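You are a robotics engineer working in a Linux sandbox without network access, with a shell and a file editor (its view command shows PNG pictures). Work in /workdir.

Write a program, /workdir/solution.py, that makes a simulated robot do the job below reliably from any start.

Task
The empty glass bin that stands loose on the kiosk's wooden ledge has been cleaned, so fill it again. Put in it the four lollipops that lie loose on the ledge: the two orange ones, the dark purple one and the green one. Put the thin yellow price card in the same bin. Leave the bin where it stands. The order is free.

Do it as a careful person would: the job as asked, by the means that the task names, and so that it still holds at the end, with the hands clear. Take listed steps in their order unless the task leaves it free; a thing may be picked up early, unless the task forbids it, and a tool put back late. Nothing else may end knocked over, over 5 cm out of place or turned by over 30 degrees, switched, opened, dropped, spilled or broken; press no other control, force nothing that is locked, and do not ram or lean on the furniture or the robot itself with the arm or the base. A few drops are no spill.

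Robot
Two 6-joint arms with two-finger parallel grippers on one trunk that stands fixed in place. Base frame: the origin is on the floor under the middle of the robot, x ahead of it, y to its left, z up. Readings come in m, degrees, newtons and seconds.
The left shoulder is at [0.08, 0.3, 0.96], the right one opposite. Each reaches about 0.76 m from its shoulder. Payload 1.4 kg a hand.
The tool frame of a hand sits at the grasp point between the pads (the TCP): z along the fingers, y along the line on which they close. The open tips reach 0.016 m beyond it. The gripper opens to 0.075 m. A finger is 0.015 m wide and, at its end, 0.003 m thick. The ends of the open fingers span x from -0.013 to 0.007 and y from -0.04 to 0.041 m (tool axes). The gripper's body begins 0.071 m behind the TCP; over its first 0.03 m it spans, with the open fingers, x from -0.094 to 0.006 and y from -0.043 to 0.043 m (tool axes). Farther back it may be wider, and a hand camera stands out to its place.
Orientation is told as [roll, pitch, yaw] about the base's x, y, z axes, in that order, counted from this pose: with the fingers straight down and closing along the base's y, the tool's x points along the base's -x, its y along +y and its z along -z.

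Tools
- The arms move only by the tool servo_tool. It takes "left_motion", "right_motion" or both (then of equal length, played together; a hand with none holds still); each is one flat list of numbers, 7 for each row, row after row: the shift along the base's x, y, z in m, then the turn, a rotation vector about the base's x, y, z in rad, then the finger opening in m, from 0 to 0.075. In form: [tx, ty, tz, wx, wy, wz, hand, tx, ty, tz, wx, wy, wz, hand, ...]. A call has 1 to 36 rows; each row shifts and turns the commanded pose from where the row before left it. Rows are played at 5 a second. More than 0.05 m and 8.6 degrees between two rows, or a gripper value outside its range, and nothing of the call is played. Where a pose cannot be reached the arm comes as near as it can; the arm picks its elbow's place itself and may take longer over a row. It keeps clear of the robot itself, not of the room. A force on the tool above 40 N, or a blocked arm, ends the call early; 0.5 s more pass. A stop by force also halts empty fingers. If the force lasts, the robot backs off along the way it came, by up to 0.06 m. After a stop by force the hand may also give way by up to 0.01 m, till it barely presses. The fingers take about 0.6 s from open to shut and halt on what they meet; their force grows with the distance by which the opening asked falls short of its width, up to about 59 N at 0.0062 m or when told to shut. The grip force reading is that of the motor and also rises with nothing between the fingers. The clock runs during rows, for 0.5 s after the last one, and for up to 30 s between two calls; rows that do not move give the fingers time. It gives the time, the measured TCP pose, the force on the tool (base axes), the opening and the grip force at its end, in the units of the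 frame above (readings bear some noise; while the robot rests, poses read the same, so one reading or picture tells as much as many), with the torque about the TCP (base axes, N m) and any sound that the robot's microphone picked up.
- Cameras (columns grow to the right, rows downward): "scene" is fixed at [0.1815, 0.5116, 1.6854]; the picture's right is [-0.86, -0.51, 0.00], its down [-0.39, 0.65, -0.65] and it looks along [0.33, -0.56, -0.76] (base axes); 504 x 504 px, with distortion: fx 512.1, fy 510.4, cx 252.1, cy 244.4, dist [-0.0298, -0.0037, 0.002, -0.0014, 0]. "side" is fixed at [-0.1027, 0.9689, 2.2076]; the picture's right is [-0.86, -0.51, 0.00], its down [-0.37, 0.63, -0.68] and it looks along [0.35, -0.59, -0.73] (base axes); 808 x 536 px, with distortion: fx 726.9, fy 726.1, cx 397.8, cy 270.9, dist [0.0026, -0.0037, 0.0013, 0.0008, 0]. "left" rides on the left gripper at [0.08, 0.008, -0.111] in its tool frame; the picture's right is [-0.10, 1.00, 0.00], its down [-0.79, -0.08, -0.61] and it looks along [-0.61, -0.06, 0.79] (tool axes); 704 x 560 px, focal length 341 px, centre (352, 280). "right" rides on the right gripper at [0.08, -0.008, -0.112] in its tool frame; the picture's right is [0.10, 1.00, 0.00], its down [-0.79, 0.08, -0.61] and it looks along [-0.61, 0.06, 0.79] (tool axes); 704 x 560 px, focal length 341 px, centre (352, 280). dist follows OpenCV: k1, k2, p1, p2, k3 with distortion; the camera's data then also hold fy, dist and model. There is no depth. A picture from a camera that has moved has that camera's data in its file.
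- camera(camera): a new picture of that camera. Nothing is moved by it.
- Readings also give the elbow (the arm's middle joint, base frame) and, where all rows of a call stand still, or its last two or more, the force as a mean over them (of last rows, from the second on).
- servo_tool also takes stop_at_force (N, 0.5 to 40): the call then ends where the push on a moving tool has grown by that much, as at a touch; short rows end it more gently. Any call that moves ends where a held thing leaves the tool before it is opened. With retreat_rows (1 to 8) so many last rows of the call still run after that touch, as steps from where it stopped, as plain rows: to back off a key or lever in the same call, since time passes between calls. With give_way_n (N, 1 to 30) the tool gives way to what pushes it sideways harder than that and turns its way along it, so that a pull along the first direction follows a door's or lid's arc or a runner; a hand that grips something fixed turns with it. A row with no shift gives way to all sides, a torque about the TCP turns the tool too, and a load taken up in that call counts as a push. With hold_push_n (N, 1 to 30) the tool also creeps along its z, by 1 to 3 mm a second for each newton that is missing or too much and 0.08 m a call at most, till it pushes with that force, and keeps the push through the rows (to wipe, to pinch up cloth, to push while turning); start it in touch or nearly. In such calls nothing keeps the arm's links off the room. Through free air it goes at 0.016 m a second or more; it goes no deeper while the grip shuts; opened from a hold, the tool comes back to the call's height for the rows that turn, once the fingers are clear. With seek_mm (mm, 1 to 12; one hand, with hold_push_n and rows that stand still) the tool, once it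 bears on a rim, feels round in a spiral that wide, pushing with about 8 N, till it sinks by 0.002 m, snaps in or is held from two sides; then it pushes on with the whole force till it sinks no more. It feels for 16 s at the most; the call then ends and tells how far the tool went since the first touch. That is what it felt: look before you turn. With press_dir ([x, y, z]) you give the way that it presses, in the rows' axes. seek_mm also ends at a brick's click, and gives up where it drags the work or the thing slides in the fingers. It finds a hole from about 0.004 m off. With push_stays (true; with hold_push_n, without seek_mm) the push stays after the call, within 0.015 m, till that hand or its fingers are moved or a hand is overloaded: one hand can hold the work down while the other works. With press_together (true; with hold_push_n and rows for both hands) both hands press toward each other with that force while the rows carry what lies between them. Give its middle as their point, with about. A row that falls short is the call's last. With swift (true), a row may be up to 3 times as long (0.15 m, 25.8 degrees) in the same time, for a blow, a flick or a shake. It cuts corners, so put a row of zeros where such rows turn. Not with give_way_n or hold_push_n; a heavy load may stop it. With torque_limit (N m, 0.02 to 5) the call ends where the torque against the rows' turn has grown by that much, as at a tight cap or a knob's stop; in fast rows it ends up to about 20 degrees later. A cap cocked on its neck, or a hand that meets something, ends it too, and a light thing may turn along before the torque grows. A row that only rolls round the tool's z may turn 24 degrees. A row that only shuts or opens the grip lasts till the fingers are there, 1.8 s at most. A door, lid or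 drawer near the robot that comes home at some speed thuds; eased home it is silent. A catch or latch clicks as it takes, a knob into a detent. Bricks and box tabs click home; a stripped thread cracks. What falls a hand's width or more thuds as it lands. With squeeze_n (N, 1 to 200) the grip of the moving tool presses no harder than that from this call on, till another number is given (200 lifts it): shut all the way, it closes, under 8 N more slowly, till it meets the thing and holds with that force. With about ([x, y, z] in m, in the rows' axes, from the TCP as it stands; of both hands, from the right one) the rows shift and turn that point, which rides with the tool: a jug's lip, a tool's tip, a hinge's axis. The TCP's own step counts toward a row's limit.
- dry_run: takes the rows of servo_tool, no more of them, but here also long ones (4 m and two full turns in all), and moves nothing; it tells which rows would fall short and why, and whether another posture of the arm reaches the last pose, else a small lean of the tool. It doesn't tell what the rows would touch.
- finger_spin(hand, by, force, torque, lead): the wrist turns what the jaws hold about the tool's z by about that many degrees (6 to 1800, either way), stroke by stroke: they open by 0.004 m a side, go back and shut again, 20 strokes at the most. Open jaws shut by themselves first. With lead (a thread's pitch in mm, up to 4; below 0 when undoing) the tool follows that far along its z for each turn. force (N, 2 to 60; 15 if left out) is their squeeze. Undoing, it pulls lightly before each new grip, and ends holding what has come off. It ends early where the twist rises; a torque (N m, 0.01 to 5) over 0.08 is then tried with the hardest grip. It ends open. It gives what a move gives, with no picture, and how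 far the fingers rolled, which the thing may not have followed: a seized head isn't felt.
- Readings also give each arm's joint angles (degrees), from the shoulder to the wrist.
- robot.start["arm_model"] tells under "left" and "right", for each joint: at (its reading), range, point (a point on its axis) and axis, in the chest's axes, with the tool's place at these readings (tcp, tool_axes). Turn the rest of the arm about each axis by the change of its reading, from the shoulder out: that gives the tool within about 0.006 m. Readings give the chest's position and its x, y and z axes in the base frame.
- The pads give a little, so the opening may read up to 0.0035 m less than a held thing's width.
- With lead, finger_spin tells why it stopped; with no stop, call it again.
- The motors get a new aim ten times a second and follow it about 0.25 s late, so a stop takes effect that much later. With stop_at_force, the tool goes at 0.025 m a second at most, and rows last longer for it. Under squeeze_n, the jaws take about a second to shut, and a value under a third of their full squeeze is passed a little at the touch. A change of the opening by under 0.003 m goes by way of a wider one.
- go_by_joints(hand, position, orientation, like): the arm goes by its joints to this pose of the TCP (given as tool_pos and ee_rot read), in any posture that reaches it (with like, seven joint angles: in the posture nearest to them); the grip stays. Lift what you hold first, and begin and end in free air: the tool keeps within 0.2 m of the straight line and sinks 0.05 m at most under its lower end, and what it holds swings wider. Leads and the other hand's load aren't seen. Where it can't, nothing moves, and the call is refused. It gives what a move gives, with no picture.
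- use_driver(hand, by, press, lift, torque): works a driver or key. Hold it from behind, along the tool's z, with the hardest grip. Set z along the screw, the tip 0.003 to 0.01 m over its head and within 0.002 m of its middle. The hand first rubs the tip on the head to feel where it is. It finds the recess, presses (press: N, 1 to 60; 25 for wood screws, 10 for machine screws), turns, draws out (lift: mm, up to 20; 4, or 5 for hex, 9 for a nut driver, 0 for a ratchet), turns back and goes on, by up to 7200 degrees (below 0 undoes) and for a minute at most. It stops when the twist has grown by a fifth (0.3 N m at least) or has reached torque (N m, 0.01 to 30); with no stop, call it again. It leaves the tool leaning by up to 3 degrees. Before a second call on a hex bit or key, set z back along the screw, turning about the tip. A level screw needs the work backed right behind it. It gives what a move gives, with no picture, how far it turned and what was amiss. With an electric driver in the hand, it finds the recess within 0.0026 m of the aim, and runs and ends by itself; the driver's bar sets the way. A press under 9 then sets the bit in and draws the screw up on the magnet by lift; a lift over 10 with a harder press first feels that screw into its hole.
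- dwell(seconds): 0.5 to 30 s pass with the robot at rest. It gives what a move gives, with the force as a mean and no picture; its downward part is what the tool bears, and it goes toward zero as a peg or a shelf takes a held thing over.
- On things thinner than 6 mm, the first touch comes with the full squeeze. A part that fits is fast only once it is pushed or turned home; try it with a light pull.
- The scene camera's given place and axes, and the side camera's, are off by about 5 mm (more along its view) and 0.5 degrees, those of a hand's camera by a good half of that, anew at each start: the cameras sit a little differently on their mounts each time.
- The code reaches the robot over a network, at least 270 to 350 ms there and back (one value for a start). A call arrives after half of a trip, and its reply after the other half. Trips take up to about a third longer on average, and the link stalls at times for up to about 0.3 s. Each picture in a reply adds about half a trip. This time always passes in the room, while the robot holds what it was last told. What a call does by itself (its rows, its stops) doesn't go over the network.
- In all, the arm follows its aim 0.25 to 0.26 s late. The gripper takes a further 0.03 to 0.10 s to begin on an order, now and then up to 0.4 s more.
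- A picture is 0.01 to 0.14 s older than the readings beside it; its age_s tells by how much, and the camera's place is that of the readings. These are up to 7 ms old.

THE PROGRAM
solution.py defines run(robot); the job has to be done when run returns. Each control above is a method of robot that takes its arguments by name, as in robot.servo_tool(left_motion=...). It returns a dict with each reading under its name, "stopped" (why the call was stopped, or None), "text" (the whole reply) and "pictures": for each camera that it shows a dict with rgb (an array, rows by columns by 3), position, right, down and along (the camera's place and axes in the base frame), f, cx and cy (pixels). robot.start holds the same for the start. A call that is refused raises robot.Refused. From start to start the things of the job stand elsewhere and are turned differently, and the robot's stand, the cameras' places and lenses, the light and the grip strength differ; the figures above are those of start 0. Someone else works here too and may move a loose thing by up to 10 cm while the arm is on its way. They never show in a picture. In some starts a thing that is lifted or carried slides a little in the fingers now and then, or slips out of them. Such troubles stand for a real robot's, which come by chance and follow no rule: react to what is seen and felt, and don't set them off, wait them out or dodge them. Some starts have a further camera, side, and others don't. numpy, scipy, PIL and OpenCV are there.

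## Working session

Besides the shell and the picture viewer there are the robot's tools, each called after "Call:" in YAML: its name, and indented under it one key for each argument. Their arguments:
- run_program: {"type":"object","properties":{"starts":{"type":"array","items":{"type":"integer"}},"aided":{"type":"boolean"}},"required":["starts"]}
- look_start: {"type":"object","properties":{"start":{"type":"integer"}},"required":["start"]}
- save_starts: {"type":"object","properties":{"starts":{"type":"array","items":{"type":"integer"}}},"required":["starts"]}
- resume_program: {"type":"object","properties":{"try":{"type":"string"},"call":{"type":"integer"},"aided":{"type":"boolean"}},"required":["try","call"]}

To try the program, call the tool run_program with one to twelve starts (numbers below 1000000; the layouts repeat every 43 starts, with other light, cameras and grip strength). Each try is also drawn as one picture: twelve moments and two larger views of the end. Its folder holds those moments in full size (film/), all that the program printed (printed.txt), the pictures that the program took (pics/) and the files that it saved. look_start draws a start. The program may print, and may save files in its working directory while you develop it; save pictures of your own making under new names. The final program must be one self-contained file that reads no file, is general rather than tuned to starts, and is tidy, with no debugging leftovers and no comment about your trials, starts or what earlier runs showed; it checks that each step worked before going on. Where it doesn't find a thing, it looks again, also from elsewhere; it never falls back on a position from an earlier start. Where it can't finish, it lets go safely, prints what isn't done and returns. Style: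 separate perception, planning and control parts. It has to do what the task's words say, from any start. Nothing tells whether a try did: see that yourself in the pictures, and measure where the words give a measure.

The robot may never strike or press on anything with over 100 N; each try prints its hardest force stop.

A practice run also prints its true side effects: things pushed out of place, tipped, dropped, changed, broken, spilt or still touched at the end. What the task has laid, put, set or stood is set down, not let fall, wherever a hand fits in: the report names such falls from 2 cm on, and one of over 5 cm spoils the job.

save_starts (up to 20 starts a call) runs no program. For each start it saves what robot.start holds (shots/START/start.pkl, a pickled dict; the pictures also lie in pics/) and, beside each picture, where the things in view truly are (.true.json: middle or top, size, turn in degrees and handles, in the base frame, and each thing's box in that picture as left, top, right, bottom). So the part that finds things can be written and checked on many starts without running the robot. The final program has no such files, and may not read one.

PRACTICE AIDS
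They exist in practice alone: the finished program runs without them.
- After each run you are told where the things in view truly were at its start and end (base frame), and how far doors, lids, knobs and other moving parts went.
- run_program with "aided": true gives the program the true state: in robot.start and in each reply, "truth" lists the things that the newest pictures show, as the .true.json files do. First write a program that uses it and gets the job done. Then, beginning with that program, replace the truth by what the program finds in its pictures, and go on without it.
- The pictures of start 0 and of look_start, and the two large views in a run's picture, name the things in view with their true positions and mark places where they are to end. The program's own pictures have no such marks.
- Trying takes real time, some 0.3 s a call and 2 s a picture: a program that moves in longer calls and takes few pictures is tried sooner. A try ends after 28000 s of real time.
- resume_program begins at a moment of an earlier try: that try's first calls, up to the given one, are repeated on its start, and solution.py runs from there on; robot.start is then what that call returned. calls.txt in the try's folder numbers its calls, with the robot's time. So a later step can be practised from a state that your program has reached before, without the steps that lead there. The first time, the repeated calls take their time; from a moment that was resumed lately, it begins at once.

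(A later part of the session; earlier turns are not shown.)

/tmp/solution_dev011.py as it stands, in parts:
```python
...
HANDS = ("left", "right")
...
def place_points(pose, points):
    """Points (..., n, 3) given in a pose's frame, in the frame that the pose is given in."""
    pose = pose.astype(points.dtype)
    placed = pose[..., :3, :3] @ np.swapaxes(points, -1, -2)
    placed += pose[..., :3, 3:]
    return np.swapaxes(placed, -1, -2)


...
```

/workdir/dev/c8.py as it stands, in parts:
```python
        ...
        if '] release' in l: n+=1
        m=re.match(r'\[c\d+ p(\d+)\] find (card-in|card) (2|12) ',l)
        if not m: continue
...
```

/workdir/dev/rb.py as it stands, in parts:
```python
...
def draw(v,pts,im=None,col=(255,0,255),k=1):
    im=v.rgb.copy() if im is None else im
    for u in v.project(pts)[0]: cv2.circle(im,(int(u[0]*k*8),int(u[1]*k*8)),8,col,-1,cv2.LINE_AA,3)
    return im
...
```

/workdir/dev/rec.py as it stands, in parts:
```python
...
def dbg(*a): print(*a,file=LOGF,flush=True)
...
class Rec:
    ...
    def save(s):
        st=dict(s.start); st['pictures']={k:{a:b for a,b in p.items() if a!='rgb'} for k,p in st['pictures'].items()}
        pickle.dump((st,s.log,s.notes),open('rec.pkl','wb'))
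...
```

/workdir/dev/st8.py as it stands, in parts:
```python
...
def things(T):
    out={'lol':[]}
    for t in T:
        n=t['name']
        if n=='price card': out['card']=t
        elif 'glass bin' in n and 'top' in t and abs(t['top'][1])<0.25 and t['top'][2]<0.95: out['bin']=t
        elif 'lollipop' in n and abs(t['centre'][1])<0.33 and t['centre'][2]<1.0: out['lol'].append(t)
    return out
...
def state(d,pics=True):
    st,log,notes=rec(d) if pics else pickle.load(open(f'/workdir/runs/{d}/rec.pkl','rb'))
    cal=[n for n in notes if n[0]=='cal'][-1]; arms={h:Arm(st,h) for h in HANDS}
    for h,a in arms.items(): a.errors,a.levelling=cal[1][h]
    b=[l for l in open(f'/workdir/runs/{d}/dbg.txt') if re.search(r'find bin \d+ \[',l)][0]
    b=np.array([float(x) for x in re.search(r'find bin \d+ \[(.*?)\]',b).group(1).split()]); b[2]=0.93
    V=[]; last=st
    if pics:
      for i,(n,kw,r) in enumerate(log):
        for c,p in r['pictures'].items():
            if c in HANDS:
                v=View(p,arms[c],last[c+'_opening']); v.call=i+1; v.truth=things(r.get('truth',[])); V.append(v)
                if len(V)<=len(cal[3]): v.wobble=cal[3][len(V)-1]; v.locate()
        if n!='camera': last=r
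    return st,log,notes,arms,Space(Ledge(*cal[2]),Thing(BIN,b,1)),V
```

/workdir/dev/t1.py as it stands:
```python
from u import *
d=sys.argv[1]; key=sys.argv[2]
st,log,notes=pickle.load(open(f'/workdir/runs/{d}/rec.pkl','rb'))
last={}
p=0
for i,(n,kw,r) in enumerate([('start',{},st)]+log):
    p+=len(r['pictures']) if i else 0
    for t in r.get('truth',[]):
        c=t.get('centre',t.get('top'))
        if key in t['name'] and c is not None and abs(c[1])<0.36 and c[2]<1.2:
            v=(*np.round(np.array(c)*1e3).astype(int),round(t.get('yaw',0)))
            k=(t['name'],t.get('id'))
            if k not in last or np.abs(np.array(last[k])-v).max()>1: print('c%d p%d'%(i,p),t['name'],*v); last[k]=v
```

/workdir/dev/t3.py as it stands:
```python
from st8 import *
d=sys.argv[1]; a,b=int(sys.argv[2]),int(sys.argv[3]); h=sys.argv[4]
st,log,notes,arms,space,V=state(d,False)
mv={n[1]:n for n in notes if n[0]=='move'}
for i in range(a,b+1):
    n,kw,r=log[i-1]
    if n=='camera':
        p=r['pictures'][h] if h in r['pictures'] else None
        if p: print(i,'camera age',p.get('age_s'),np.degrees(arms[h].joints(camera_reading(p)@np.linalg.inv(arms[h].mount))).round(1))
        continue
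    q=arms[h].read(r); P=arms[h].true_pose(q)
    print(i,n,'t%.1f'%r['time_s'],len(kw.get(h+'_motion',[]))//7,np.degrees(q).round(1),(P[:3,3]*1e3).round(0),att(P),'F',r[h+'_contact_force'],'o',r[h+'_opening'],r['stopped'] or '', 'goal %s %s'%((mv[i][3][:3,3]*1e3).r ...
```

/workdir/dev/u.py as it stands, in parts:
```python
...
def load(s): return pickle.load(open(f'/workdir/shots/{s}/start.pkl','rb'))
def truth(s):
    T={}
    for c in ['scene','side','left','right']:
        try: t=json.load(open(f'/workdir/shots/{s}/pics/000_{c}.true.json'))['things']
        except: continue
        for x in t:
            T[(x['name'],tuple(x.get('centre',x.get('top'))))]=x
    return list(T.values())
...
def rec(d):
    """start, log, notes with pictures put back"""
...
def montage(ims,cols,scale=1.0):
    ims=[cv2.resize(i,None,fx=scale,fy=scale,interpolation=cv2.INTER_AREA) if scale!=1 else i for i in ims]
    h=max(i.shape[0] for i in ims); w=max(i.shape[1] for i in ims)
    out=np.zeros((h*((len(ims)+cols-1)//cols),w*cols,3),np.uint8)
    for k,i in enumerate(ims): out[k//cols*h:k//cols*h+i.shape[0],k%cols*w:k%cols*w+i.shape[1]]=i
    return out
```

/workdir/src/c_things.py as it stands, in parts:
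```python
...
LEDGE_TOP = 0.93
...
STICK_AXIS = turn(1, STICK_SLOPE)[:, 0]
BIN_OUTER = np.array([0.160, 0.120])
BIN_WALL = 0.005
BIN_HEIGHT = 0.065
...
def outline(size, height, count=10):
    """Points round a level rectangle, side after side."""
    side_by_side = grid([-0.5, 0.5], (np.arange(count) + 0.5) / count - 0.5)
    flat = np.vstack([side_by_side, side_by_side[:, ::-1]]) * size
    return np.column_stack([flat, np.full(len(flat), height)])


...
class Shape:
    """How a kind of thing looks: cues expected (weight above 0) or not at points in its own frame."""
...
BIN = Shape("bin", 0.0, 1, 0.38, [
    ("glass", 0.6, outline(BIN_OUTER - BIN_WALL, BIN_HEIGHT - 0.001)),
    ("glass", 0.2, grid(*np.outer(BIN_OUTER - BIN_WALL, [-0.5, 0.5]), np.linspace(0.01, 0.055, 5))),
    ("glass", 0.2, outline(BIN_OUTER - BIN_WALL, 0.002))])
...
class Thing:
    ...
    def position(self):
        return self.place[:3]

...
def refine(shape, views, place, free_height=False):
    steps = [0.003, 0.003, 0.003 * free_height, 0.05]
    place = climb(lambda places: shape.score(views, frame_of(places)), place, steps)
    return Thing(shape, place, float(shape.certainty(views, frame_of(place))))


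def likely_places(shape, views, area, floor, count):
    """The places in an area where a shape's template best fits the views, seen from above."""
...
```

```bash
cd /workdir; cat runs/022_start98/dbg.txt
```

```text
75 0 5.0/0.0 2.9/0.0 1.8/0.1 0.6/0.2 -1.7/0.2 -3.8/0.2 -4.5/0.3 -5.1/0.2 -5.8/0.2 -5.3/0.4 -5.3/0.4 -5.2/0.5 fingers 56
75 25 9.4/0.1 6.0/0.0 5.5/0.1 3.9/0.2 2.4/0.1 -0.2/0.1 -1.7/0.2 -5.4/0.0 -7.1/-0.1 -8.9/-0.1 -8.9/0.2 -9.5/0.1 fingers 46
75 -25 17.2/1.0 17.0/1.4 16.9/1.8 17.0/1.9 16.9/2.3 6.2/1.1 -4.8/-0.1 -5.6/-0.2 -6.3/-0.1 -6.6/0.0 -6.8/0.1 -6.4/0.4 fingers 42
62 0 11.6/0.6 7.5/0.5 5.8/0.4 3.6/0.4 2.8/0.4 0.3/0.3 -1.9/0.3 -3.2/0.3 -7.3/-0.0 -7.2/0.2 -9.2/0.3 -10.0/0.4 fingers 17
62 25 7.8/-0.0 5.6/-0.0 4.8/0.1 2.6/0.1 1.4/0.2 -2.5/-0.2 -4.1/-0.0 -7.7/-0.2 -8.3/-0.0 -12.0/-0.3 -12.5/-0.0 -14.2/-0.1 fingers 7
62 -25 8.9/-0.1 8.1/-0.0 6.0/0.1 5.0/-0.0 3.3/-0.0 -1.7/-0.2 -3.4/-0.2 -3.7/-0.0 -7.8/-0.3 -8.5/-0.1 -10.2/-0.1 -10.6/-0.1 fingers 3
```

```bash
cd /workdir/dev; cat > t7.py <<'E'
from st8 import *
for d in sys.argv[1:]:
    try: st,log,notes=pickle.load(open(f'/workdir/runs/{d}/rec.pkl','rb'))
    except Exception as e: continue
    last={}; out=[]; known=[]
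    for c,(n,kw,r) in enumerate([('s',{},st)]+log):
        T=things(r.get('truth',[]))
        if 'bin' in T:
            v=np.r_[np.array(T['bin']['top'][:2])*1e3,T['bin']['yaw']]
            if 'b' in last and np.abs(v-last['b']).max()>2.5: out.append('c%d bin%s'%(c,(v-last['b']).astype(int)))
            if 'b' not in last or np.abs(v-last['b']).max()>2.5: last['b']=v
        holding=any(n!='camera' and r[h+'_opening']<0.035 for h in HANDS) if n!='camera' else holding
        for t in T['lol']+([T['card']] if 'card' in T else []):
            p=np.array(t['centre'])*1e3
            if p[2]<941.5 and not any(np.abs(p-k).max()<6 for k in known):
                inb='b' in last and np.abs(p[:2]-last['b'][:2]).max()<70
                if c>40 and not inb and not(t['name']=='price card' and holding): out.append('c%d %s%s'%(c,t['name'][0],p.astype(int)))
                known.append(p)
    print(d,'; '.join(out)[:600])
E
python t7.py $(ls ../runs | grep -E "^0(04|05|06|07|08|09|10|11|17)"); grep -E "PUT|entered|release|CARD|PRINT" ../runs/017_start69/dbg.txt | tail -5 | cut -c1-200
```

```text
006_start0 
006_start10 
006_start12 
006_start2 
006_start22 
006_start25 
006_start26 
006_start3 
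006_start4 
006_start5 
006_start6 
006_start8 
008_start1 c158 bin[9 0 3]
008_start10 
008_start12 
008_start2 
008_start22 
008_start28 c66 l[640 144 939]; c110 l[ 686 -180  939]
008_start37 c182 bin[  11   -2 -355]
008_start4 c141 d[585 106 939]; c168 bin[4 1 0]
008_start5 c108 l[ 622 -189  939]; c112 l[ 618 -183  941]
008_start6 
008_start8 c132 l[ 694 -185  939]; c137 l[ 731 -170  935]
008_start9 c66 l[590 194 939]
009_start5 c71 bin[ 2 12 -1]
010_start5 c53 p[ 619 -192  931]; c55 p[ 627 -192  931]; c57 p[ 639 -191  931]
017_start46 
017_start65 c147 d[714 210 938]; c155 bin[3 0 0]; c156 bin[14  1 -4]; c159 bin[ 3 -1  0]
017_start69 
017_start74 
017_start94 c70 l[613 142 940]; c79 l[774 214 912]; c155 bin[  5 106 -13]; c155 l[640 197 939]; c209 d[689 229 939]
017_start98 c99 l[ 657 -141  940]; c191 d[746 218 931]
[c198 p57] entered [-0.4  0.1 -0.4] [-0.2  0.  -0. ] F [-2.8, -1.2, 1.0] lows [1, 0]
[c206 p60] PUT 45/63/60 6.4 [0.611 0.066 0.99 ]
[c209 p60] entered [ 0.4 -0.3  1.1] [ 0.1 -0.2  0.1] F [2.8, 1.8, 1.1] lows [3, 1]
[c210 p60] release right 0.0222
[c242 p74] PRINT The lollipops and the card are in the bin.
```

```bash
cd /workdir/dev; awk '{split($1,a,"c"); if (a[2]+0>=140 && a[2]+0<=172) print}' ../runs/017_start65/dbg.txt | cut -c1-200; python t3.py 017_start65 144 162 left; python t1.py 017_start65 dotted | head -20
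```

```text
[c142 p48] find lollipop 2 [0.685 0.188 0.945 0.754] 0.87; next 0.20
[c142 p48] PLAN left [0.685 0.188 0.945 0.754] -4/56/15 7.9 o0.047 1/57/-4 11.7 [0.68  0.188 0.951] [0.637 0.029 0.983]
[c146 p48] entered [-0.5 -0.1  1.4] [-0.  -0.1  0.3] F [-7.1, 0.9, -1.1] lows [3, 1, 1]
[c147 p48] grip left 0.0294 26.7
[c152 p50] find bin 2 [0.642 0.041 0.93  1.502] 0.64; [0.66  0.196 0.93  1.49 ] 0.46; [0.738 0.215 0.93  1.309] 0.42; next 0.00
[c152 p50] PUT 6/60/1 8.8 [0.646 0.024 0.966]
[c158 p50] entered [ 5.8 -4.4 13.2] [-0.9 -2.7  0.5] F [-16.9, 8.6, -1.5] lows [0, 8, 12, 13]
[c159 p50] release left 0.0357
[c164 p52] find bin 2 [0.663 0.045 0.93  1.428] 0.55; [0.743 0.221 0.93  1.509] 0.50; [0.668 0.253 0.93  2.824] 0.41; next 0.00
[c164 p52] contents ['0.80', '0.68', '0.66', '0.51'] 4 True
[c164 p52] DRAG left [ 0.626 -0.141  0.931 -0.031] -39/52/0 101.9 o0.000 -39/52/0 0.2 [ 0.581 -0.111  0.946] [ 0.556 -0.111  0.946]
[c164 p52] DRAG right [ 0.626 -0.141  0.931 -0.031] 8/35/0 2.6 o0.000 8/35/0 0.2 [ 0.624 -0.138  0.948] [ 0.563 -0.138  0.948]
[c169 p54] find card 2 [ 0.626 -0.141  0.931 -0.031] 0.99; next 0.00
[c169 p54] DRAG right [ 0.626 -0.141  0.931 -0.031] 11/35/0 2.7 o0.000 11/35/0 0.2 [ 0.623 -0.135  0.948] [ 0.563 -0.135  0.948]
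144 servo_tool t440.3 7 [-11.9  43.7  50.3  18.9  -5.3  10.6] [668. 189. 965.] -3/56/15 F [-8.2, 1.2, -0.8] o 0.047  goal [670. 189. 962.] -4/56/15 
145 servo_tool t442.0 4 [-11.7  47.   47.4  18.4  -5.2  10.7] [679. 188. 952.] -3/56/15 F [-12.4, 1.5, -1.2] o 0.047  goal [680. 188. 951.] -4/56/15 
146 servo_tool t443.0 1 [-11.7  47.1  47.3  18.3  -5.2  10.7] [679. 188. 952.] -3/56/15 F [-7.1, 0.9, -1.1] o 0.047  goal [680. 188. 951.] -4/56/15 
147 servo_tool t445.6 6 [-11.5  47.4  46.5  17.6  -4.6  11.3] [684. 188. 957.] -4/57/15 F [2.7, -1.1, 2.0] o 0.0294   
148 servo_tool t448.4 9 [-12.9  29.4  60.6  24.3  -5.9   9.5] [ 611.  192. 1017.] -3/55/15 F [4.5, -0.8, -1.4] o 0.0287  goal [ 616.  192. 1025.] -4/56/15 
149 servo_tool t452.4 16 [-24.3  39.6  28.6  70.   10.6 103.2] [ 561.   79. 1052.] -41/31/89 F [-6.9, 3.7, -5.4] o 0.0287  goal [ 563.   79. 1055.] -41/31/89 
150 camera age 0.091 [-24.3  39.5  29.   69.9  10.5 103.2]
151 servo_tool t460.3 30 [-12.6  42.   12.2  79.9   9.9 -78.4] [ 548.  112. 1108.] -26/35/-90 F [8.4, -1.3, 3.4] o 0.028  goal [ 548.  111. 1104.] -26/36/-90 
152 camera age 0.081 [-12.5  42.   12.2  79.9   9.9 -78.4]
153 servo_tool t467.8 15 [-32.5  50.4  25.8  40.1 -30.5 -21.1] [ 611.   21. 1021.] 6/59/1 F [-11.9, 9.4, -4.1] o 0.0267  goal [ 613.   21. 1025.] 6/60/1 
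154 servo_tool t468.8 1 [-32.4  50.3  25.9  38.6 -30.7 -20.6] [ 615.   21. 1025.] 6/60/1 F [8.0, -4.5, 2.8] o 0.0267  goal [ 613.   21. 1025.] 6/60/1 
155 servo_tool t470.5 4 [-31.2  55.8  23.   35.9 -29.9 -19.4] [635.  22. 993.] 6/60/2 F [-11.8, 5.1, -0.9] o 0.0267  goal [640.  23. 985.] 6/60/1 
156 servo_tool t472.2 4 [-30.8  57.5  22.2  32.2 -29.8 -18.9] [648.  19. 991.] 6/62/0 F [-12.1, 5.2, -0.2] o 0.0267  goal [645.  24. 978.] 6/60/1 
157 servo_tool t473.6 3 [-30.7  57.3  22.5  32.1 -29.6 -19.1] [648.  20. 991.] 5/62/0 F [-1.1, -2.7, 5.3] o 0.0267  goal [645.  24. 978.] 6/60/1 
158 servo_tool t474.7 1 [-30.7  58.2  21.   32.3 -30.  -19.2] [651.  19. 991.] 6/63/0 F [-16.9, 8.6, -1.5] o 0.0267   
159 servo_tool t476.5 5 [-30.7  58.   21.4  30.9 -29.9 -19.3] [653.  18. 995.] 5/64/-1 F [-2.5, 0.0, 1.1] o 0.0357   
160 servo_tool t478.4 5 [-32.5  49.7  27.6  36.3 -30.6 -20.3] [ 616.   18. 1026.] 5/61/0 F [3.8, -2.7, 0.1] o 0.0357  goal [ 613.   21. 1025.] 6/60/1 
161 servo_tool t483.8 21 [-25.7  40.5  26.6  70.3   8.2 100.2] [ 560.   72. 1055.] -37/31/90 F [10.6, -5.0, 4.9] o 0.0747  goal [ 560.   71. 1054.] -38/31/90 
162 camera age 0.1 [-25.8  40.6  26.7  70.4   8.1 100.2]
c0 p0 dotted lollipop 708 211 939 43
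c147 p48 dotted lollipop 714 210 938 37
c148 p48 dotted lollipop 643 215 997 33
c149 p48 dotted lollipop 592 60 1031 -47
c151 p49 dotted lollipop 553 108 1061 45
c152 p50 dotted lollipop 557 105 1060 8
c153 p50 dotted lollipop 643 42 987 33
c154 p50 dotted lollipop 647 40 992 33
c155 p50 dotted lollipop 665 40 960 33
c156 p50 dotted lollipop 679 37 960 32
c158 p50 dotted lollipop 682 37 959 32
c159 p50 dotted lollipop 695 18 946 78
```

```bash
cd /workdir/dev; cat > t8.py <<'E'
from st8 import *
from rb import draw,grey
ims=[]
for d in sys.argv[1:]:
    st,log,notes,arms,space,V=state(d)
    for k,v in enumerate(V):
        if 0.02<v.opening<0.034:
            im=v.rgb.copy()
            put=[n for n in notes if n[0]=='put' and n[1]>=v.call]
            if put:
                held=put[0][3]; pts=np.vstack([np.outer(np.linspace(0.03,0.085,6),STICK_AXIS),[[0,0,0]]])
                im=draw(v,place_points(v.tool@held,pts),im)
            im=im[130:370,232:472].copy(); cv2.putText(im,'%s %d %.1f'%(d[-2:],k+1,v.opening*1e3),(3,15),0,0.55,(255,255,0),2); ims.append(im)
save('m.png',montage(ims,8,0.75))
E
OMP_NUM_THREADS=1 python t8.py 017_start65 017_start98 017_start69 017_start46 017_start74
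```

```text
(no output)
```

View /workdir/v/m.png

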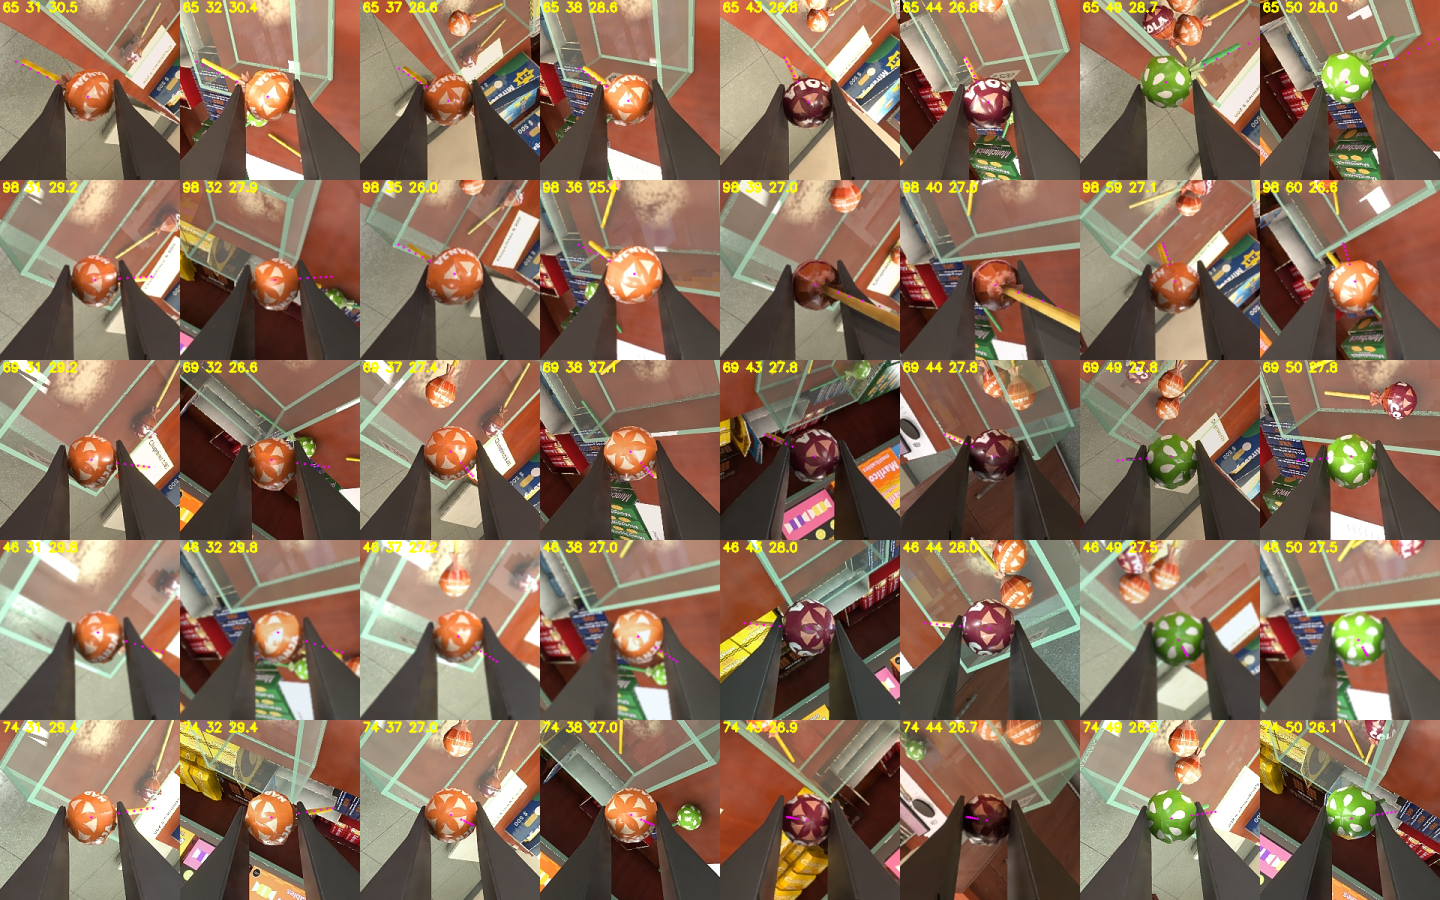

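```bash
cd /workdir/dev; cat > b1.py <<'E'
from st8 import *
def variant(w,gap,name='bin'):
    L=list(BIN.layers[:3])
    if w: L.append(('glass',-w,np.vstack([outline(BIN_OUTER-BIN_WALL+s*gap,BIN_HEIGHT-0.001) for s in (-1,1)])))
    return Shape('bin',0.0,1,0.0,L)
VAR=[variant(0,0),variant(0.4,0.02),variant(0.7,0.02),variant(0.7,0.028)]
for d in sys.argv[1:]:
    st,log,notes,arms,space,V=state(d)
    ends=[int(re.search(r' p(\d+)\]',l)[1]) for l in open(f'/workdir/runs/{d}/dbg.txt') if 'find bin 2' in l]
    t0=things(st['truth']).get('bin') or [v.truth['bin'] for v in V if 'bin' in v.truth][0]
    area=space.ledge.area+[[0.05,0.05],[-0.05,-0.05]]
    rows=[]
    for e in ends[:14]:
        vs=V[e-2:e]; t=[v.truth['bin'] for v in vs if 'bin' in v.truth]
        if not t: continue
        true=space.bin.place+np.r_[np.subtract(t[0]['top'],t0['top'])[:2],0,np.radians(t[0]['yaw']-t0['yaw'])]
        if np.linalg.norm(np.mean([v.position[1] for v in vs])-true[1])>0.17: continue
        row=[]
        for S in VAR:
            c=[refine(S,vs,p) for p in likely_places(S,vs,area,LEDGE_TOP,6)]
            ok=lambda x: np.linalg.norm(x.position-true[:3])<0.012 and abs(np.sin(x.place[3]-true[3]))<0.12
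            row+=[max([x.certainty for x in c if ok(x)],default=0),max([x.certainty for x in c if not ok(x)],default=0)]
        rows.append(row)
    R=np.array(rows); print(d,len(R),' | '.join('true %.2f..%.2f false %.2f gap %.2f'%(R[:,2*i].min(),np.median(R[:,2*i]),R[:,2*i+1].max(),(R[:,2*i]-R[:,2*i+1]).min()) for i in range(len(VAR))),flush=True)
E
export OMP_NUM_THREADS=1; (python b1.py 017_start94 017_start65 017_start46 > /tmp/a.txt & python b1.py 017_start98 017_start69 017_start74 > /tmp/b.txt; wait); cat /tmp/a.txt /tmp/b.txt
```

```text
Traceback (most recent call last):
  File "/workdir/dev/b1.py", line 20, in <module>
    c=[refine(S,vs,p) for p in likely_places(S,vs,area,LEDGE_TOP,6)]
                               ~~~~~~~~~~~~~^^^^^^^^^^^^^^^^^^^^^^^
  File "/workdir/src/c_things.py", line 225, in likely_places
    np.add.at(kernel, (cells[:, 0], cells[:, 1]), weight / len(points))
    ~~~~~~~~~^^^^^^^^^^^^^^^^^^^^^^^^^^^^^^^^^^^^^^^^^^^^^^^^^^^^^^^^^^
IndexError: index 71 is out of bounds for axis 0 with size 71
Traceback (most recent call last):
  File "/workdir/dev/b1.py", line 20, in <module>
    c=[refine(S,vs,p) for p in likely_places(S,vs,area,LEDGE_TOP,6)]
                               ~~~~~~~~~~~~~^^^^^^^^^^^^^^^^^^^^^^^
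  File "/workdir/src/c_things.py", line 225, in likely_places
    np.add.at(kernel, (cells[:, 0], cells[:, 1]), weight / len(points))
    ~~~~~~~~~^^^^^^^^^^^^^^^^^^^^^^^^^^^^^^^^^^^^^^^^^^^^^^^^^^^^^^^^^^
IndexError: index 71 is out of bounds for axis 0 with size 71
```

```bash
cd /workdir; wc -l src/*.py; cat build.sh; cat src/a_geometry.py src/b_views.py
```

```text
  206 src/a_geometry.py
  184 src/b_views.py
  311 src/c_things.py
  399 src/d_plan.py
  148 src/e_control.py
  273 src/f_job.py
 1521 total
#!/bin/bash
cd /workdir; cat src/*.py dev/rec.py "$@" > solution.py; python -m py_compile solution.py; rm -rf __pycache__
"""Fill the loose glass bin on the kiosk's ledge with four lollipops and the price card.

Parts: geometry and kinematics, perception, planning, control, and the job itself.
Lengths are in m and poses are 4 x 4 matrices. Angles are in rad, except where a
hand's attitude is given as (azimuth, tilt, roll) in degrees.
"""
import itertools
from dataclasses import dataclass, field
from functools import cached_property

import cv2
import numpy as np
from scipy.ndimage import maximum_filter
from scipy.spatial.transform import Rotation

HANDS = ("left", "right")
SIDE = {"left": 1.0, "right": -1.0}
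WIDE_OPEN = 0.075


# ======================================================================================
# Geometry and kinematics
# ======================================================================================

UP = np.array([0.0, 0.0, 1.0])
FINGERS_DOWN = np.diag([-1.0, 1.0, -1.0])


def turn(axis, angle):
    """Rotation matrices about the axis 0, 1 or 2, for an array of angles."""
    angle = np.asarray(angle, float)
    i, j = (axis + 1) % 3, (axis + 2) % 3
    matrix = np.zeros(angle.shape + (3, 3))
    matrix[..., axis, axis] = 1.0
    matrix[..., i, i] = matrix[..., j, j] = np.cos(angle)
    matrix[..., j, i] = np.sin(angle)
    matrix[..., i, j] = -np.sin(angle)
    return matrix


def make_pose(rotation, position):
    rotation, position = np.asarray(rotation, float), np.asarray(position, float)
    pose = np.zeros(np.broadcast_shapes(rotation.shape[:-2], position.shape[:-1]) + (4, 4))
    pose[..., :3, :3], pose[..., :3, 3], pose[..., 3, 3] = rotation, position, 1.0
    return pose


def attitude(azimuth, tilt, roll=0.0):
    """Fingers leaning `tilt` from straight down toward `azimuth`, rolled about themselves."""
    return (turn(2, np.radians(azimuth)) @ turn(1, -np.radians(tilt))
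            @ FINGERS_DOWN @ turn(2, np.radians(roll)))


def place_points(pose, points):
    """Points (..., n, 3) given in a pose's frame, in the frame that the pose is given in."""
    pose = pose.astype(points.dtype)
    placed = pose[..., :3, :3] @ np.swapaxes(points, -1, -2)
    placed += pose[..., :3, 3:]
    return np.swapaxes(placed, -1, -2)


def in_frame(frame, points):
    """The reverse of `place_points`."""
    return place_points(np.linalg.inv(frame), points)


def shifted(pose, shift):
    return make_pose(pose[..., :3, :3], pose[..., :3, 3] + shift)


def nudged(pose, step):
    """The pose shifted by step[:3] and turned about its own origin by step[3:]."""
    return make_pose(Rotation.from_rotvec(step[3:]).as_matrix() @ pose[:3, :3], pose[:3, 3] + step[:3])


def step_between(start, end):
    """The step with which `nudged` takes one pose to the other."""
    spin = Rotation.from_matrix(end[:3, :3] @ start[:3, :3].T).as_rotvec()
    return np.concatenate([end[:3, 3] - start[:3, 3], spin])


def straight_line(start, end, count):
    """`count` poses evenly on the way, the last of them `end`."""
    step = step_between(start, end)
    return np.array([nudged(start, step * (i + 1) / count) for i in range(count)])


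def unit(vectors):
    return vectors / np.maximum(np.linalg.norm(vectors, axis=-1, keepdims=True), 1e-12)


def heading(angle):
    angle = np.asarray(angle, float)
    return np.stack([np.cos(angle), np.sin(angle), np.zeros_like(angle)], -1)


def grid(*axes):
    """Every combination of the axes' values, one in each row."""
    return np.stack(np.meshgrid(*axes, indexing="ij"), -1).reshape(-1, len(axes))


def slope(function, at, step=1e-5):
    """The Jacobian of a function, by differences."""
    base = function(at)
    return np.stack([(function(at + step * axis) - base) / step for axis in np.eye(len(at))], -1)


def tool_reading(reply, hand):
    spin = Rotation.from_euler("xyz", reply[f"{hand}_ee_rot"], degrees=True).as_matrix()
    return make_pose(spin @ FINGERS_DOWN, reply[f"{hand}_tool_pos"])


def camera_reading(picture):
    axes = np.stack([picture["right"], picture["down"], picture["along"]], 1)
    return make_pose(Rotation.from_matrix(axes).as_matrix(), picture["position"])


class Arm:
    """One arm's kinematics, and how its true poses differ from the ones it reads.

    The joints are base yaw, shoulder, elbow bend, wrist pitch, wrist yaw and roll.
    `errors` holds six joint offsets, a shift and turn of the arm's base, and a shift
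    and turn of the camera on the hand. `levelling` squares the true poses with the ledge.
    """

    ERROR_SPREAD = np.concatenate([np.radians([1.0, 1.0, 1.0, 3.5, 3.5, 3.5]), [0.012] * 3,
                                   np.radians([0.5] * 3), [0.003] * 3, np.radians([0.3] * 3)])
    MOVING = [0, 1, 3, 4, 5, 6]
    LEAST_BEND = np.radians(12.0)

    def __init__(self, start, hand):
        model = start["arm_model"][hand]
        points = np.array(model["point"])[self.MOVING]
        tcp, tool_axes = np.array(model["tcp"]), np.array(model["tool_axes"])
        roll_axis = tool_axes[2]
        wrist = points[5] + roll_axis * (roll_axis @ (points[4] - points[5]))
        self.hand = hand
        self.base = np.array([*points[0, :2], points[1, 2]]) + start["chest position"]
        self.shoulder_out = np.linalg.norm(points[1, :2] - points[0, :2])
        self.links = np.linalg.norm(np.diff([points[1], points[2], points[3], wrist], axis=0), axis=1)
        self.tcp_from_wrist = tool_axes @ (tcp - wrist)
        self.errors, self.levelling = np.zeros(18), np.eye(4)
        self.mount = np.linalg.inv(tool_reading(start, hand)) @ camera_reading(start["pictures"][hand])

        upper, fore = unit(points[2] - points[1]), unit(points[3] - points[2])
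        self.elbow_zero = np.radians(model["at"][3]) - np.arccos(upper @ fore)
        given = make_pose(tool_axes.T, tcp + start["chest position"])
        axes = slope(lambda joints: step_between(given, self.pose(joints))[3:], self.joints(given)).T
        self.senses = np.sign((axes * np.array(model["axis"])[self.MOVING]).sum(1))
        self.zeros = self.joints(given) - self.senses * np.radians(model["at"])[self.MOVING]
        self.limits = np.sort((self.zeros + self.senses * np.radians(model["range"])[self.MOVING].T).T)
        self.limits[0] = np.radians([-90.0, 90.0])
        self.limits[2, 0] = self.LEAST_BEND

    def read(self, reply):
        return self.zeros + self.senses * np.radians(reply[f"{self.hand}_joint angles"])[self.MOVING]

    def skeleton(self, joints):
        """The elbow, the wrist's pitch joint and the wrist's middle, for joints (..., 6)."""
        lean = np.cumsum(joints[..., 1:4], -1) + [0.0, 0.0, self.elbow_zero]
        out = self.shoulder_out + np.cumsum(self.links * np.sin(lean), -1)
        rise = np.cumsum(self.links * np.cos(lean), -1)
        return self.base + out[..., None] * heading(joints[..., :1]) + rise[..., None] * UP

    def pose(self, joints):
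        pitch = joints[..., 1:4].sum(-1) + self.elbow_zero
        rotation = (turn(2, joints[..., 0]) @ turn(1, pitch)
                    @ turn(0, joints[..., 4]) @ turn(2, joints[..., 5]))
        return make_pose(rotation, self.skeleton(joints)[..., 2, :] + rotation @ self.tcp_from_wrist)

    def joints(self, pose):
        """Joint angles for poses (..., 4, 4); a pose too far away gets a straight elbow."""
        wrist = pose[..., :3, 3] - pose[..., :3, :3] @ self.tcp_from_wrist - self.base
        yaw = np.arctan2(wrist[..., 1], wrist[..., 0])
        local = turn(2, -yaw) @ pose[..., :3, :3]
        pitch = np.arctan2(local[..., 0, 2], local[..., 2, 2]) % (2 * np.pi)
        upper, fore, last = self.links
        out = np.hypot(wrist[..., 0], wrist[..., 1]) - self.shoulder_out - last * np.sin(pitch)
        rise = wrist[..., 2] - last * np.cos(pitch)
        bend = np.arccos(np.clip((out ** 2 + rise ** 2 - upper ** 2 - fore ** 2) / (2 * upper * fore), -1, 1))
        shoulder = np.arctan2(out, rise) - np.arctan2(fore * np.sin(bend), upper + fore * np.cos(bend))
        return np.stack([yaw, shoulder, bend, pitch - shoulder - bend - self.elbow_zero,
                         -np.arcsin(np.clip(local[..., 1, 2], -1, 1)),
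                         np.arctan2(local[..., 1, 0], local[..., 1, 1])], -1)

    def base_error(self, errors):
        rotation = Rotation.from_rotvec(errors[9:12]).as_matrix()
        return self.levelling @ make_pose(rotation, self.base + errors[6:9] - rotation @ self.base)

    def true_pose(self, joints, errors=None):
        """Where the tool truly is when the arm reads these joint angles."""
        errors = self.errors if errors is None else errors
        return self.base_error(errors) @ self.pose(joints + errors[:6])

    def true_mount(self, errors=None):
        return nudged(self.mount, (self.errors if errors is None else errors)[12:])

    def joints_for(self, pose):
        """The joint readings at which the tool truly has these poses."""
        return self.joints(np.linalg.inv(self.base_error(self.errors)) @ pose) - self.errors[:6]

    def slack(self, pose):
        """How far the joint nearest to its end stays from it, for true poses; below 0 out of reach."""
        joints = self.joints_for(pose)
        missing = np.linalg.norm((self.true_pose(joints) - pose)[..., :3, 3], axis=-1)
        return np.minimum(joints - self.limits[:, 0], self.limits[:, 1] - joints).min(-1) - 10 * missing


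# ======================================================================================
# Perception: pictures and self-calibration
# ======================================================================================

# Corners of one finger in the tool frame, with y counted outward from its pad.
FINGER = np.array([[0.006, 0.0, 0.016], [-0.005, 0.0, 0.016], [0.006, 0.003, 0.016], [-0.005, 0.003, 0.016],
                   [0.007, 0.0, -0.070], [0.007, 0.029, -0.062], [0.007, 0.029, -0.070],
                   [-0.090, 0.0, -0.062], [-0.090, 0.029, -0.062], [-0.090, 0.029, -0.070]])
FINGERTIP = np.array([0.0046, 0.0022, 0.016])
PALM = grid([-0.094, 0.008], [-0.05, 0.05], [-0.100, -0.061])


def finger_points(points, opening, side):
    """Points of one finger in the tool frame, for the finger on that side of y."""
    return (points + [0.0, opening / 2, 0.0]) * [1.0, side, 1.0]


class View:
    """A picture from a hand's camera, with the best estimate of where it was taken."""

    def __init__(self, picture, arm, opening):
        self.arm, self.opening = arm, opening
        self.rgb = np.ascontiguousarray(picture["rgb"])
        self.focal = float(picture["f"])
        self.centre = np.array([picture["cx"], picture["cy"]]) - 0.5
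        self.joints = arm.joints(camera_reading(picture) @ np.linalg.inv(arm.mount))
        self.wobble = np.zeros(6)
        self.locate()

    def predicted(self, errors):
        return self.arm.true_pose(self.joints, errors) @ self.arm.true_mount(errors)

    def locate(self):
        self.pose = nudged(self.predicted(self.arm.errors), self.wobble)
        self.tool = self.pose @ np.linalg.inv(self.arm.true_mount())
        self.clear = np.ones(self.rgb.shape[:2], np.uint8)
        for part in (finger_points(FINGER, self.opening, 1), finger_points(FINGER, self.opening, -1), PALM):
            corners = self.project(place_points(self.tool, part))[0]
            cv2.fillConvexPoly(self.clear, cv2.convexHull(corners.astype(np.int32)), 0)
        self.clear = cv2.erode(self.clear, np.ones((5, 5), np.uint8))

    @property
    def position(self):
        return self.pose[:3, 3]

    @cached_property
    def cues(self):
        return colour_cues(self.rgb)

    def project(self, points, pose=None):
        """Pixels and depths of points (..., 3)."""
        pose = self.pose if pose is None else pose
        local = (points - pose[:3, 3]) @ pose[:3, :3]
        depth = np.maximum(local[..., 2], 1e-3)
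        return self.centre + self.focal * local[..., :2] / depth[..., None], depth

    def rays(self, pixels):
        flat = (pixels - self.centre) / self.focal
        return unit(np.concatenate([flat, np.ones_like(flat[..., :1])], -1)) @ self.pose[:3, :3].T

    def sees(self, pixels):
        """1 where the pixel is in the picture and not behind the hand's own fingers."""
        return sample(self.clear, pixels, cv2.INTER_NEAREST).astype(np.float32)


def sample(image, pixels, how=cv2.INTER_LINEAR):
    """An image's values at pixels (..., 2); 0 outside it."""
    flat = np.clip(pixels.reshape(-1, 2), -1e4, 1e4).astype(np.float32)
    width = 4096
    padded = np.concatenate([flat, np.zeros((width - len(flat) % width, 2), np.float32)])
    values = cv2.remap(image, padded.reshape(-1, width, 2), None, how)
    return values.reshape((-1,) + image.shape[2:])[:len(flat)].reshape(pixels.shape[:-1] + image.shape[2:])


def landmarks(view):
    """Pixels and descriptors of the distinctive spots in a view."""
    grey = cv2.cvtColor(view.rgb, cv2.COLOR_RGB2GRAY)
    spots, codes = cv2.SIFT_create(1500, contrastThreshold=0.02).detectAndCompute(
        grey, cv2.erode(view.clear, np.ones((13, 13), np.uint8)))
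    return np.array([spot.pt for spot in spots]) - 0.25, np.sqrt(codes / (codes.sum(1, keepdims=True) + 1e-9))


def match_landmarks(codes_a, codes_b):
    """Indices of the spots that are clearly each other's best match."""
    distance = np.sqrt(np.maximum(2 - 2 * codes_a @ codes_b.T, 0))
    rows, best = np.arange(len(codes_a)), distance.argmin(1)
    mutual = distance.argmin(0)[best] == rows
    nearest = distance[rows, best]
    distance[rows, best] = np.inf
    good = mutual & (nearest < 0.75 * distance.min(1))
    return rows[good], best[good]


def find_fingertips(views):
    """The open fingertips (tool frame) with their pixels: they alone stay the same in all views."""
    stack = np.log(np.array([cv2.GaussianBlur(view.rgb, (0, 0), 0.7) for view in views], np.float32) + 12)
    light = stack.mean(-1, keepdims=True)
    change = np.sqrt((stack - light).var(0).sum(-1)) + 0.3 * light[..., 0].std(0)
    found = []
    for side in (1, -1):
        tip = finger_points(FINGERTIP, WIDE_OPEN, side)
        column, row = views[0].project(tip, views[0].arm.mount)[0].astype(int) - [28, 24]
        patch = change[row:row + 58, column:column + 56]
        still = (patch < (np.percentile(patch, 8) + np.median(patch)) / 2).astype(np.uint8)
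        labels = cv2.connectedComponents(cv2.morphologyEx(still, cv2.MORPH_OPEN, np.ones((3, 3))))[1]
        if labels[-1].any():
            rows, columns = np.nonzero(labels == np.bincount(labels[-1][labels[-1] > 0]).argmax())
            found.append((tip, np.array([column + columns[rows < rows.min() + 3].mean(), row + rows.min() - 0.5])))
    return found


class Calibration:
    """Finds both arms' errors from spots that are seen in several views."""

    WOBBLE = np.array([0.0008] * 3 + [np.radians(0.15)] * 3)

    def __init__(self, arms, views):
        self.arms, self.views = list(arms.values()), views
        self.fingertips = [find_fingertips([view for view in views if view.arm is arm]) for arm in self.arms]
        spots = [landmarks(view) for view in views]
        self.pairs = []
        for i, j in itertools.combinations(range(len(views)), 2):
            a, b = match_landmarks(spots[i][1], spots[j][1])
            if len(a) >= 10:
                self.pairs.append((i, j, spots[i][0][a], spots[j][0][b]))

    def solve(self):
        """Fits the errors; gives the share of matched spots that then agree."""
        for tolerance in np.repeat([0.05, 0.025, 0.012, 0.006, 0.003, 0.002], 3):
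            misses = self.improve(tolerance)
        return float(np.mean(np.abs(misses) < 0.004))

    def improve(self, tolerance):
        """One Gauss-Newton step on the arms' errors and each view's own small wobble."""
        count = len(self.views)
        hessian, gradient, misses = self.ray_equations(tolerance)
        to_poses = np.zeros((6 * count, 36 + 6 * count))
        to_poses[:, 36:] = np.eye(6 * count)
        for i, view in enumerate(self.views):
            first, now = 18 * self.arms.index(view.arm), view.predicted(view.arm.errors)
            to_poses[6 * i:6 * i + 6, first:first + 18] = slope(
                lambda errors: step_between(now, view.predicted(errors)), view.arm.errors)
        state = np.concatenate([arm.errors for arm in self.arms] + [view.wobble for view in self.views])
        stiffness = np.concatenate([Arm.ERROR_SPREAD] * 2 + [self.WOBBLE] * count) ** -2.0
        hessian = to_poses.T @ hessian @ to_poses + np.diag(stiffness)
        gradient = to_poses.T @ gradient + stiffness * state
        for k, arm in enumerate(self.arms):
            own = slice(18 * k, 18 * k + 18)
            for tip, pixel in self.fingertips[k]:
                def off(errors):
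                    return self.views[0].project(tip, arm.true_mount(errors))[0] - pixel
                miss, jacobian = off(arm.errors), slope(off, arm.errors)
                weight = 1 / (1 + miss @ miss / (1500 * tolerance) ** 2)
                hessian[own, own] += weight * jacobian.T @ jacobian
                gradient[own] += weight * jacobian.T @ miss
        state = state - np.linalg.solve(hessian, gradient)
        for k, arm in enumerate(self.arms):
            arm.errors = state[18 * k:18 * k + 18]
        for view, wobble in zip(self.views, state[36:].reshape(-1, 6)):
            view.wobble = wobble
            view.locate()
        return misses

    def ray_equations(self, tolerance):
        """Normal equations, in the views' poses, for the rays to one spot to meet."""
        size = 6 * len(self.views)
        hessian, gradient, misses = np.zeros((size, size)), np.zeros(size), []
        for i, j, pixels_a, pixels_b in self.pairs:
            a, b = self.views[i].rays(pixels_a), self.views[j].rays(pixels_b)
            baseline = self.views[j].position - self.views[i].position
            along = unit(baseline)
            normal, turn_a, turn_b = np.cross(a, b), np.cross(b, along), np.cross(along, a)
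            scale = np.sqrt((turn_a ** 2 + turn_b ** 2).sum(1) + 1e-4)
            miss = normal @ along / scale
            by_shift = (normal - np.outer(normal @ along, along)) / np.linalg.norm(baseline)
            jacobian = np.hstack([-by_shift, np.cross(a, turn_a), by_shift, np.cross(b, turn_b)]) / scale[:, None]
            weight = (1 + (miss / tolerance) ** 2) ** -2 / (2 * tolerance) ** 2
            both = np.r_[6 * i:6 * i + 6, 6 * j:6 * j + 6]
            hessian[np.ix_(both, both)] += jacobian.T @ (jacobian * weight[:, None])
            gradient[both] += jacobian.T @ (miss * weight)
            misses.append(miss)
        return hessian, gradient, np.concatenate(misses)
```

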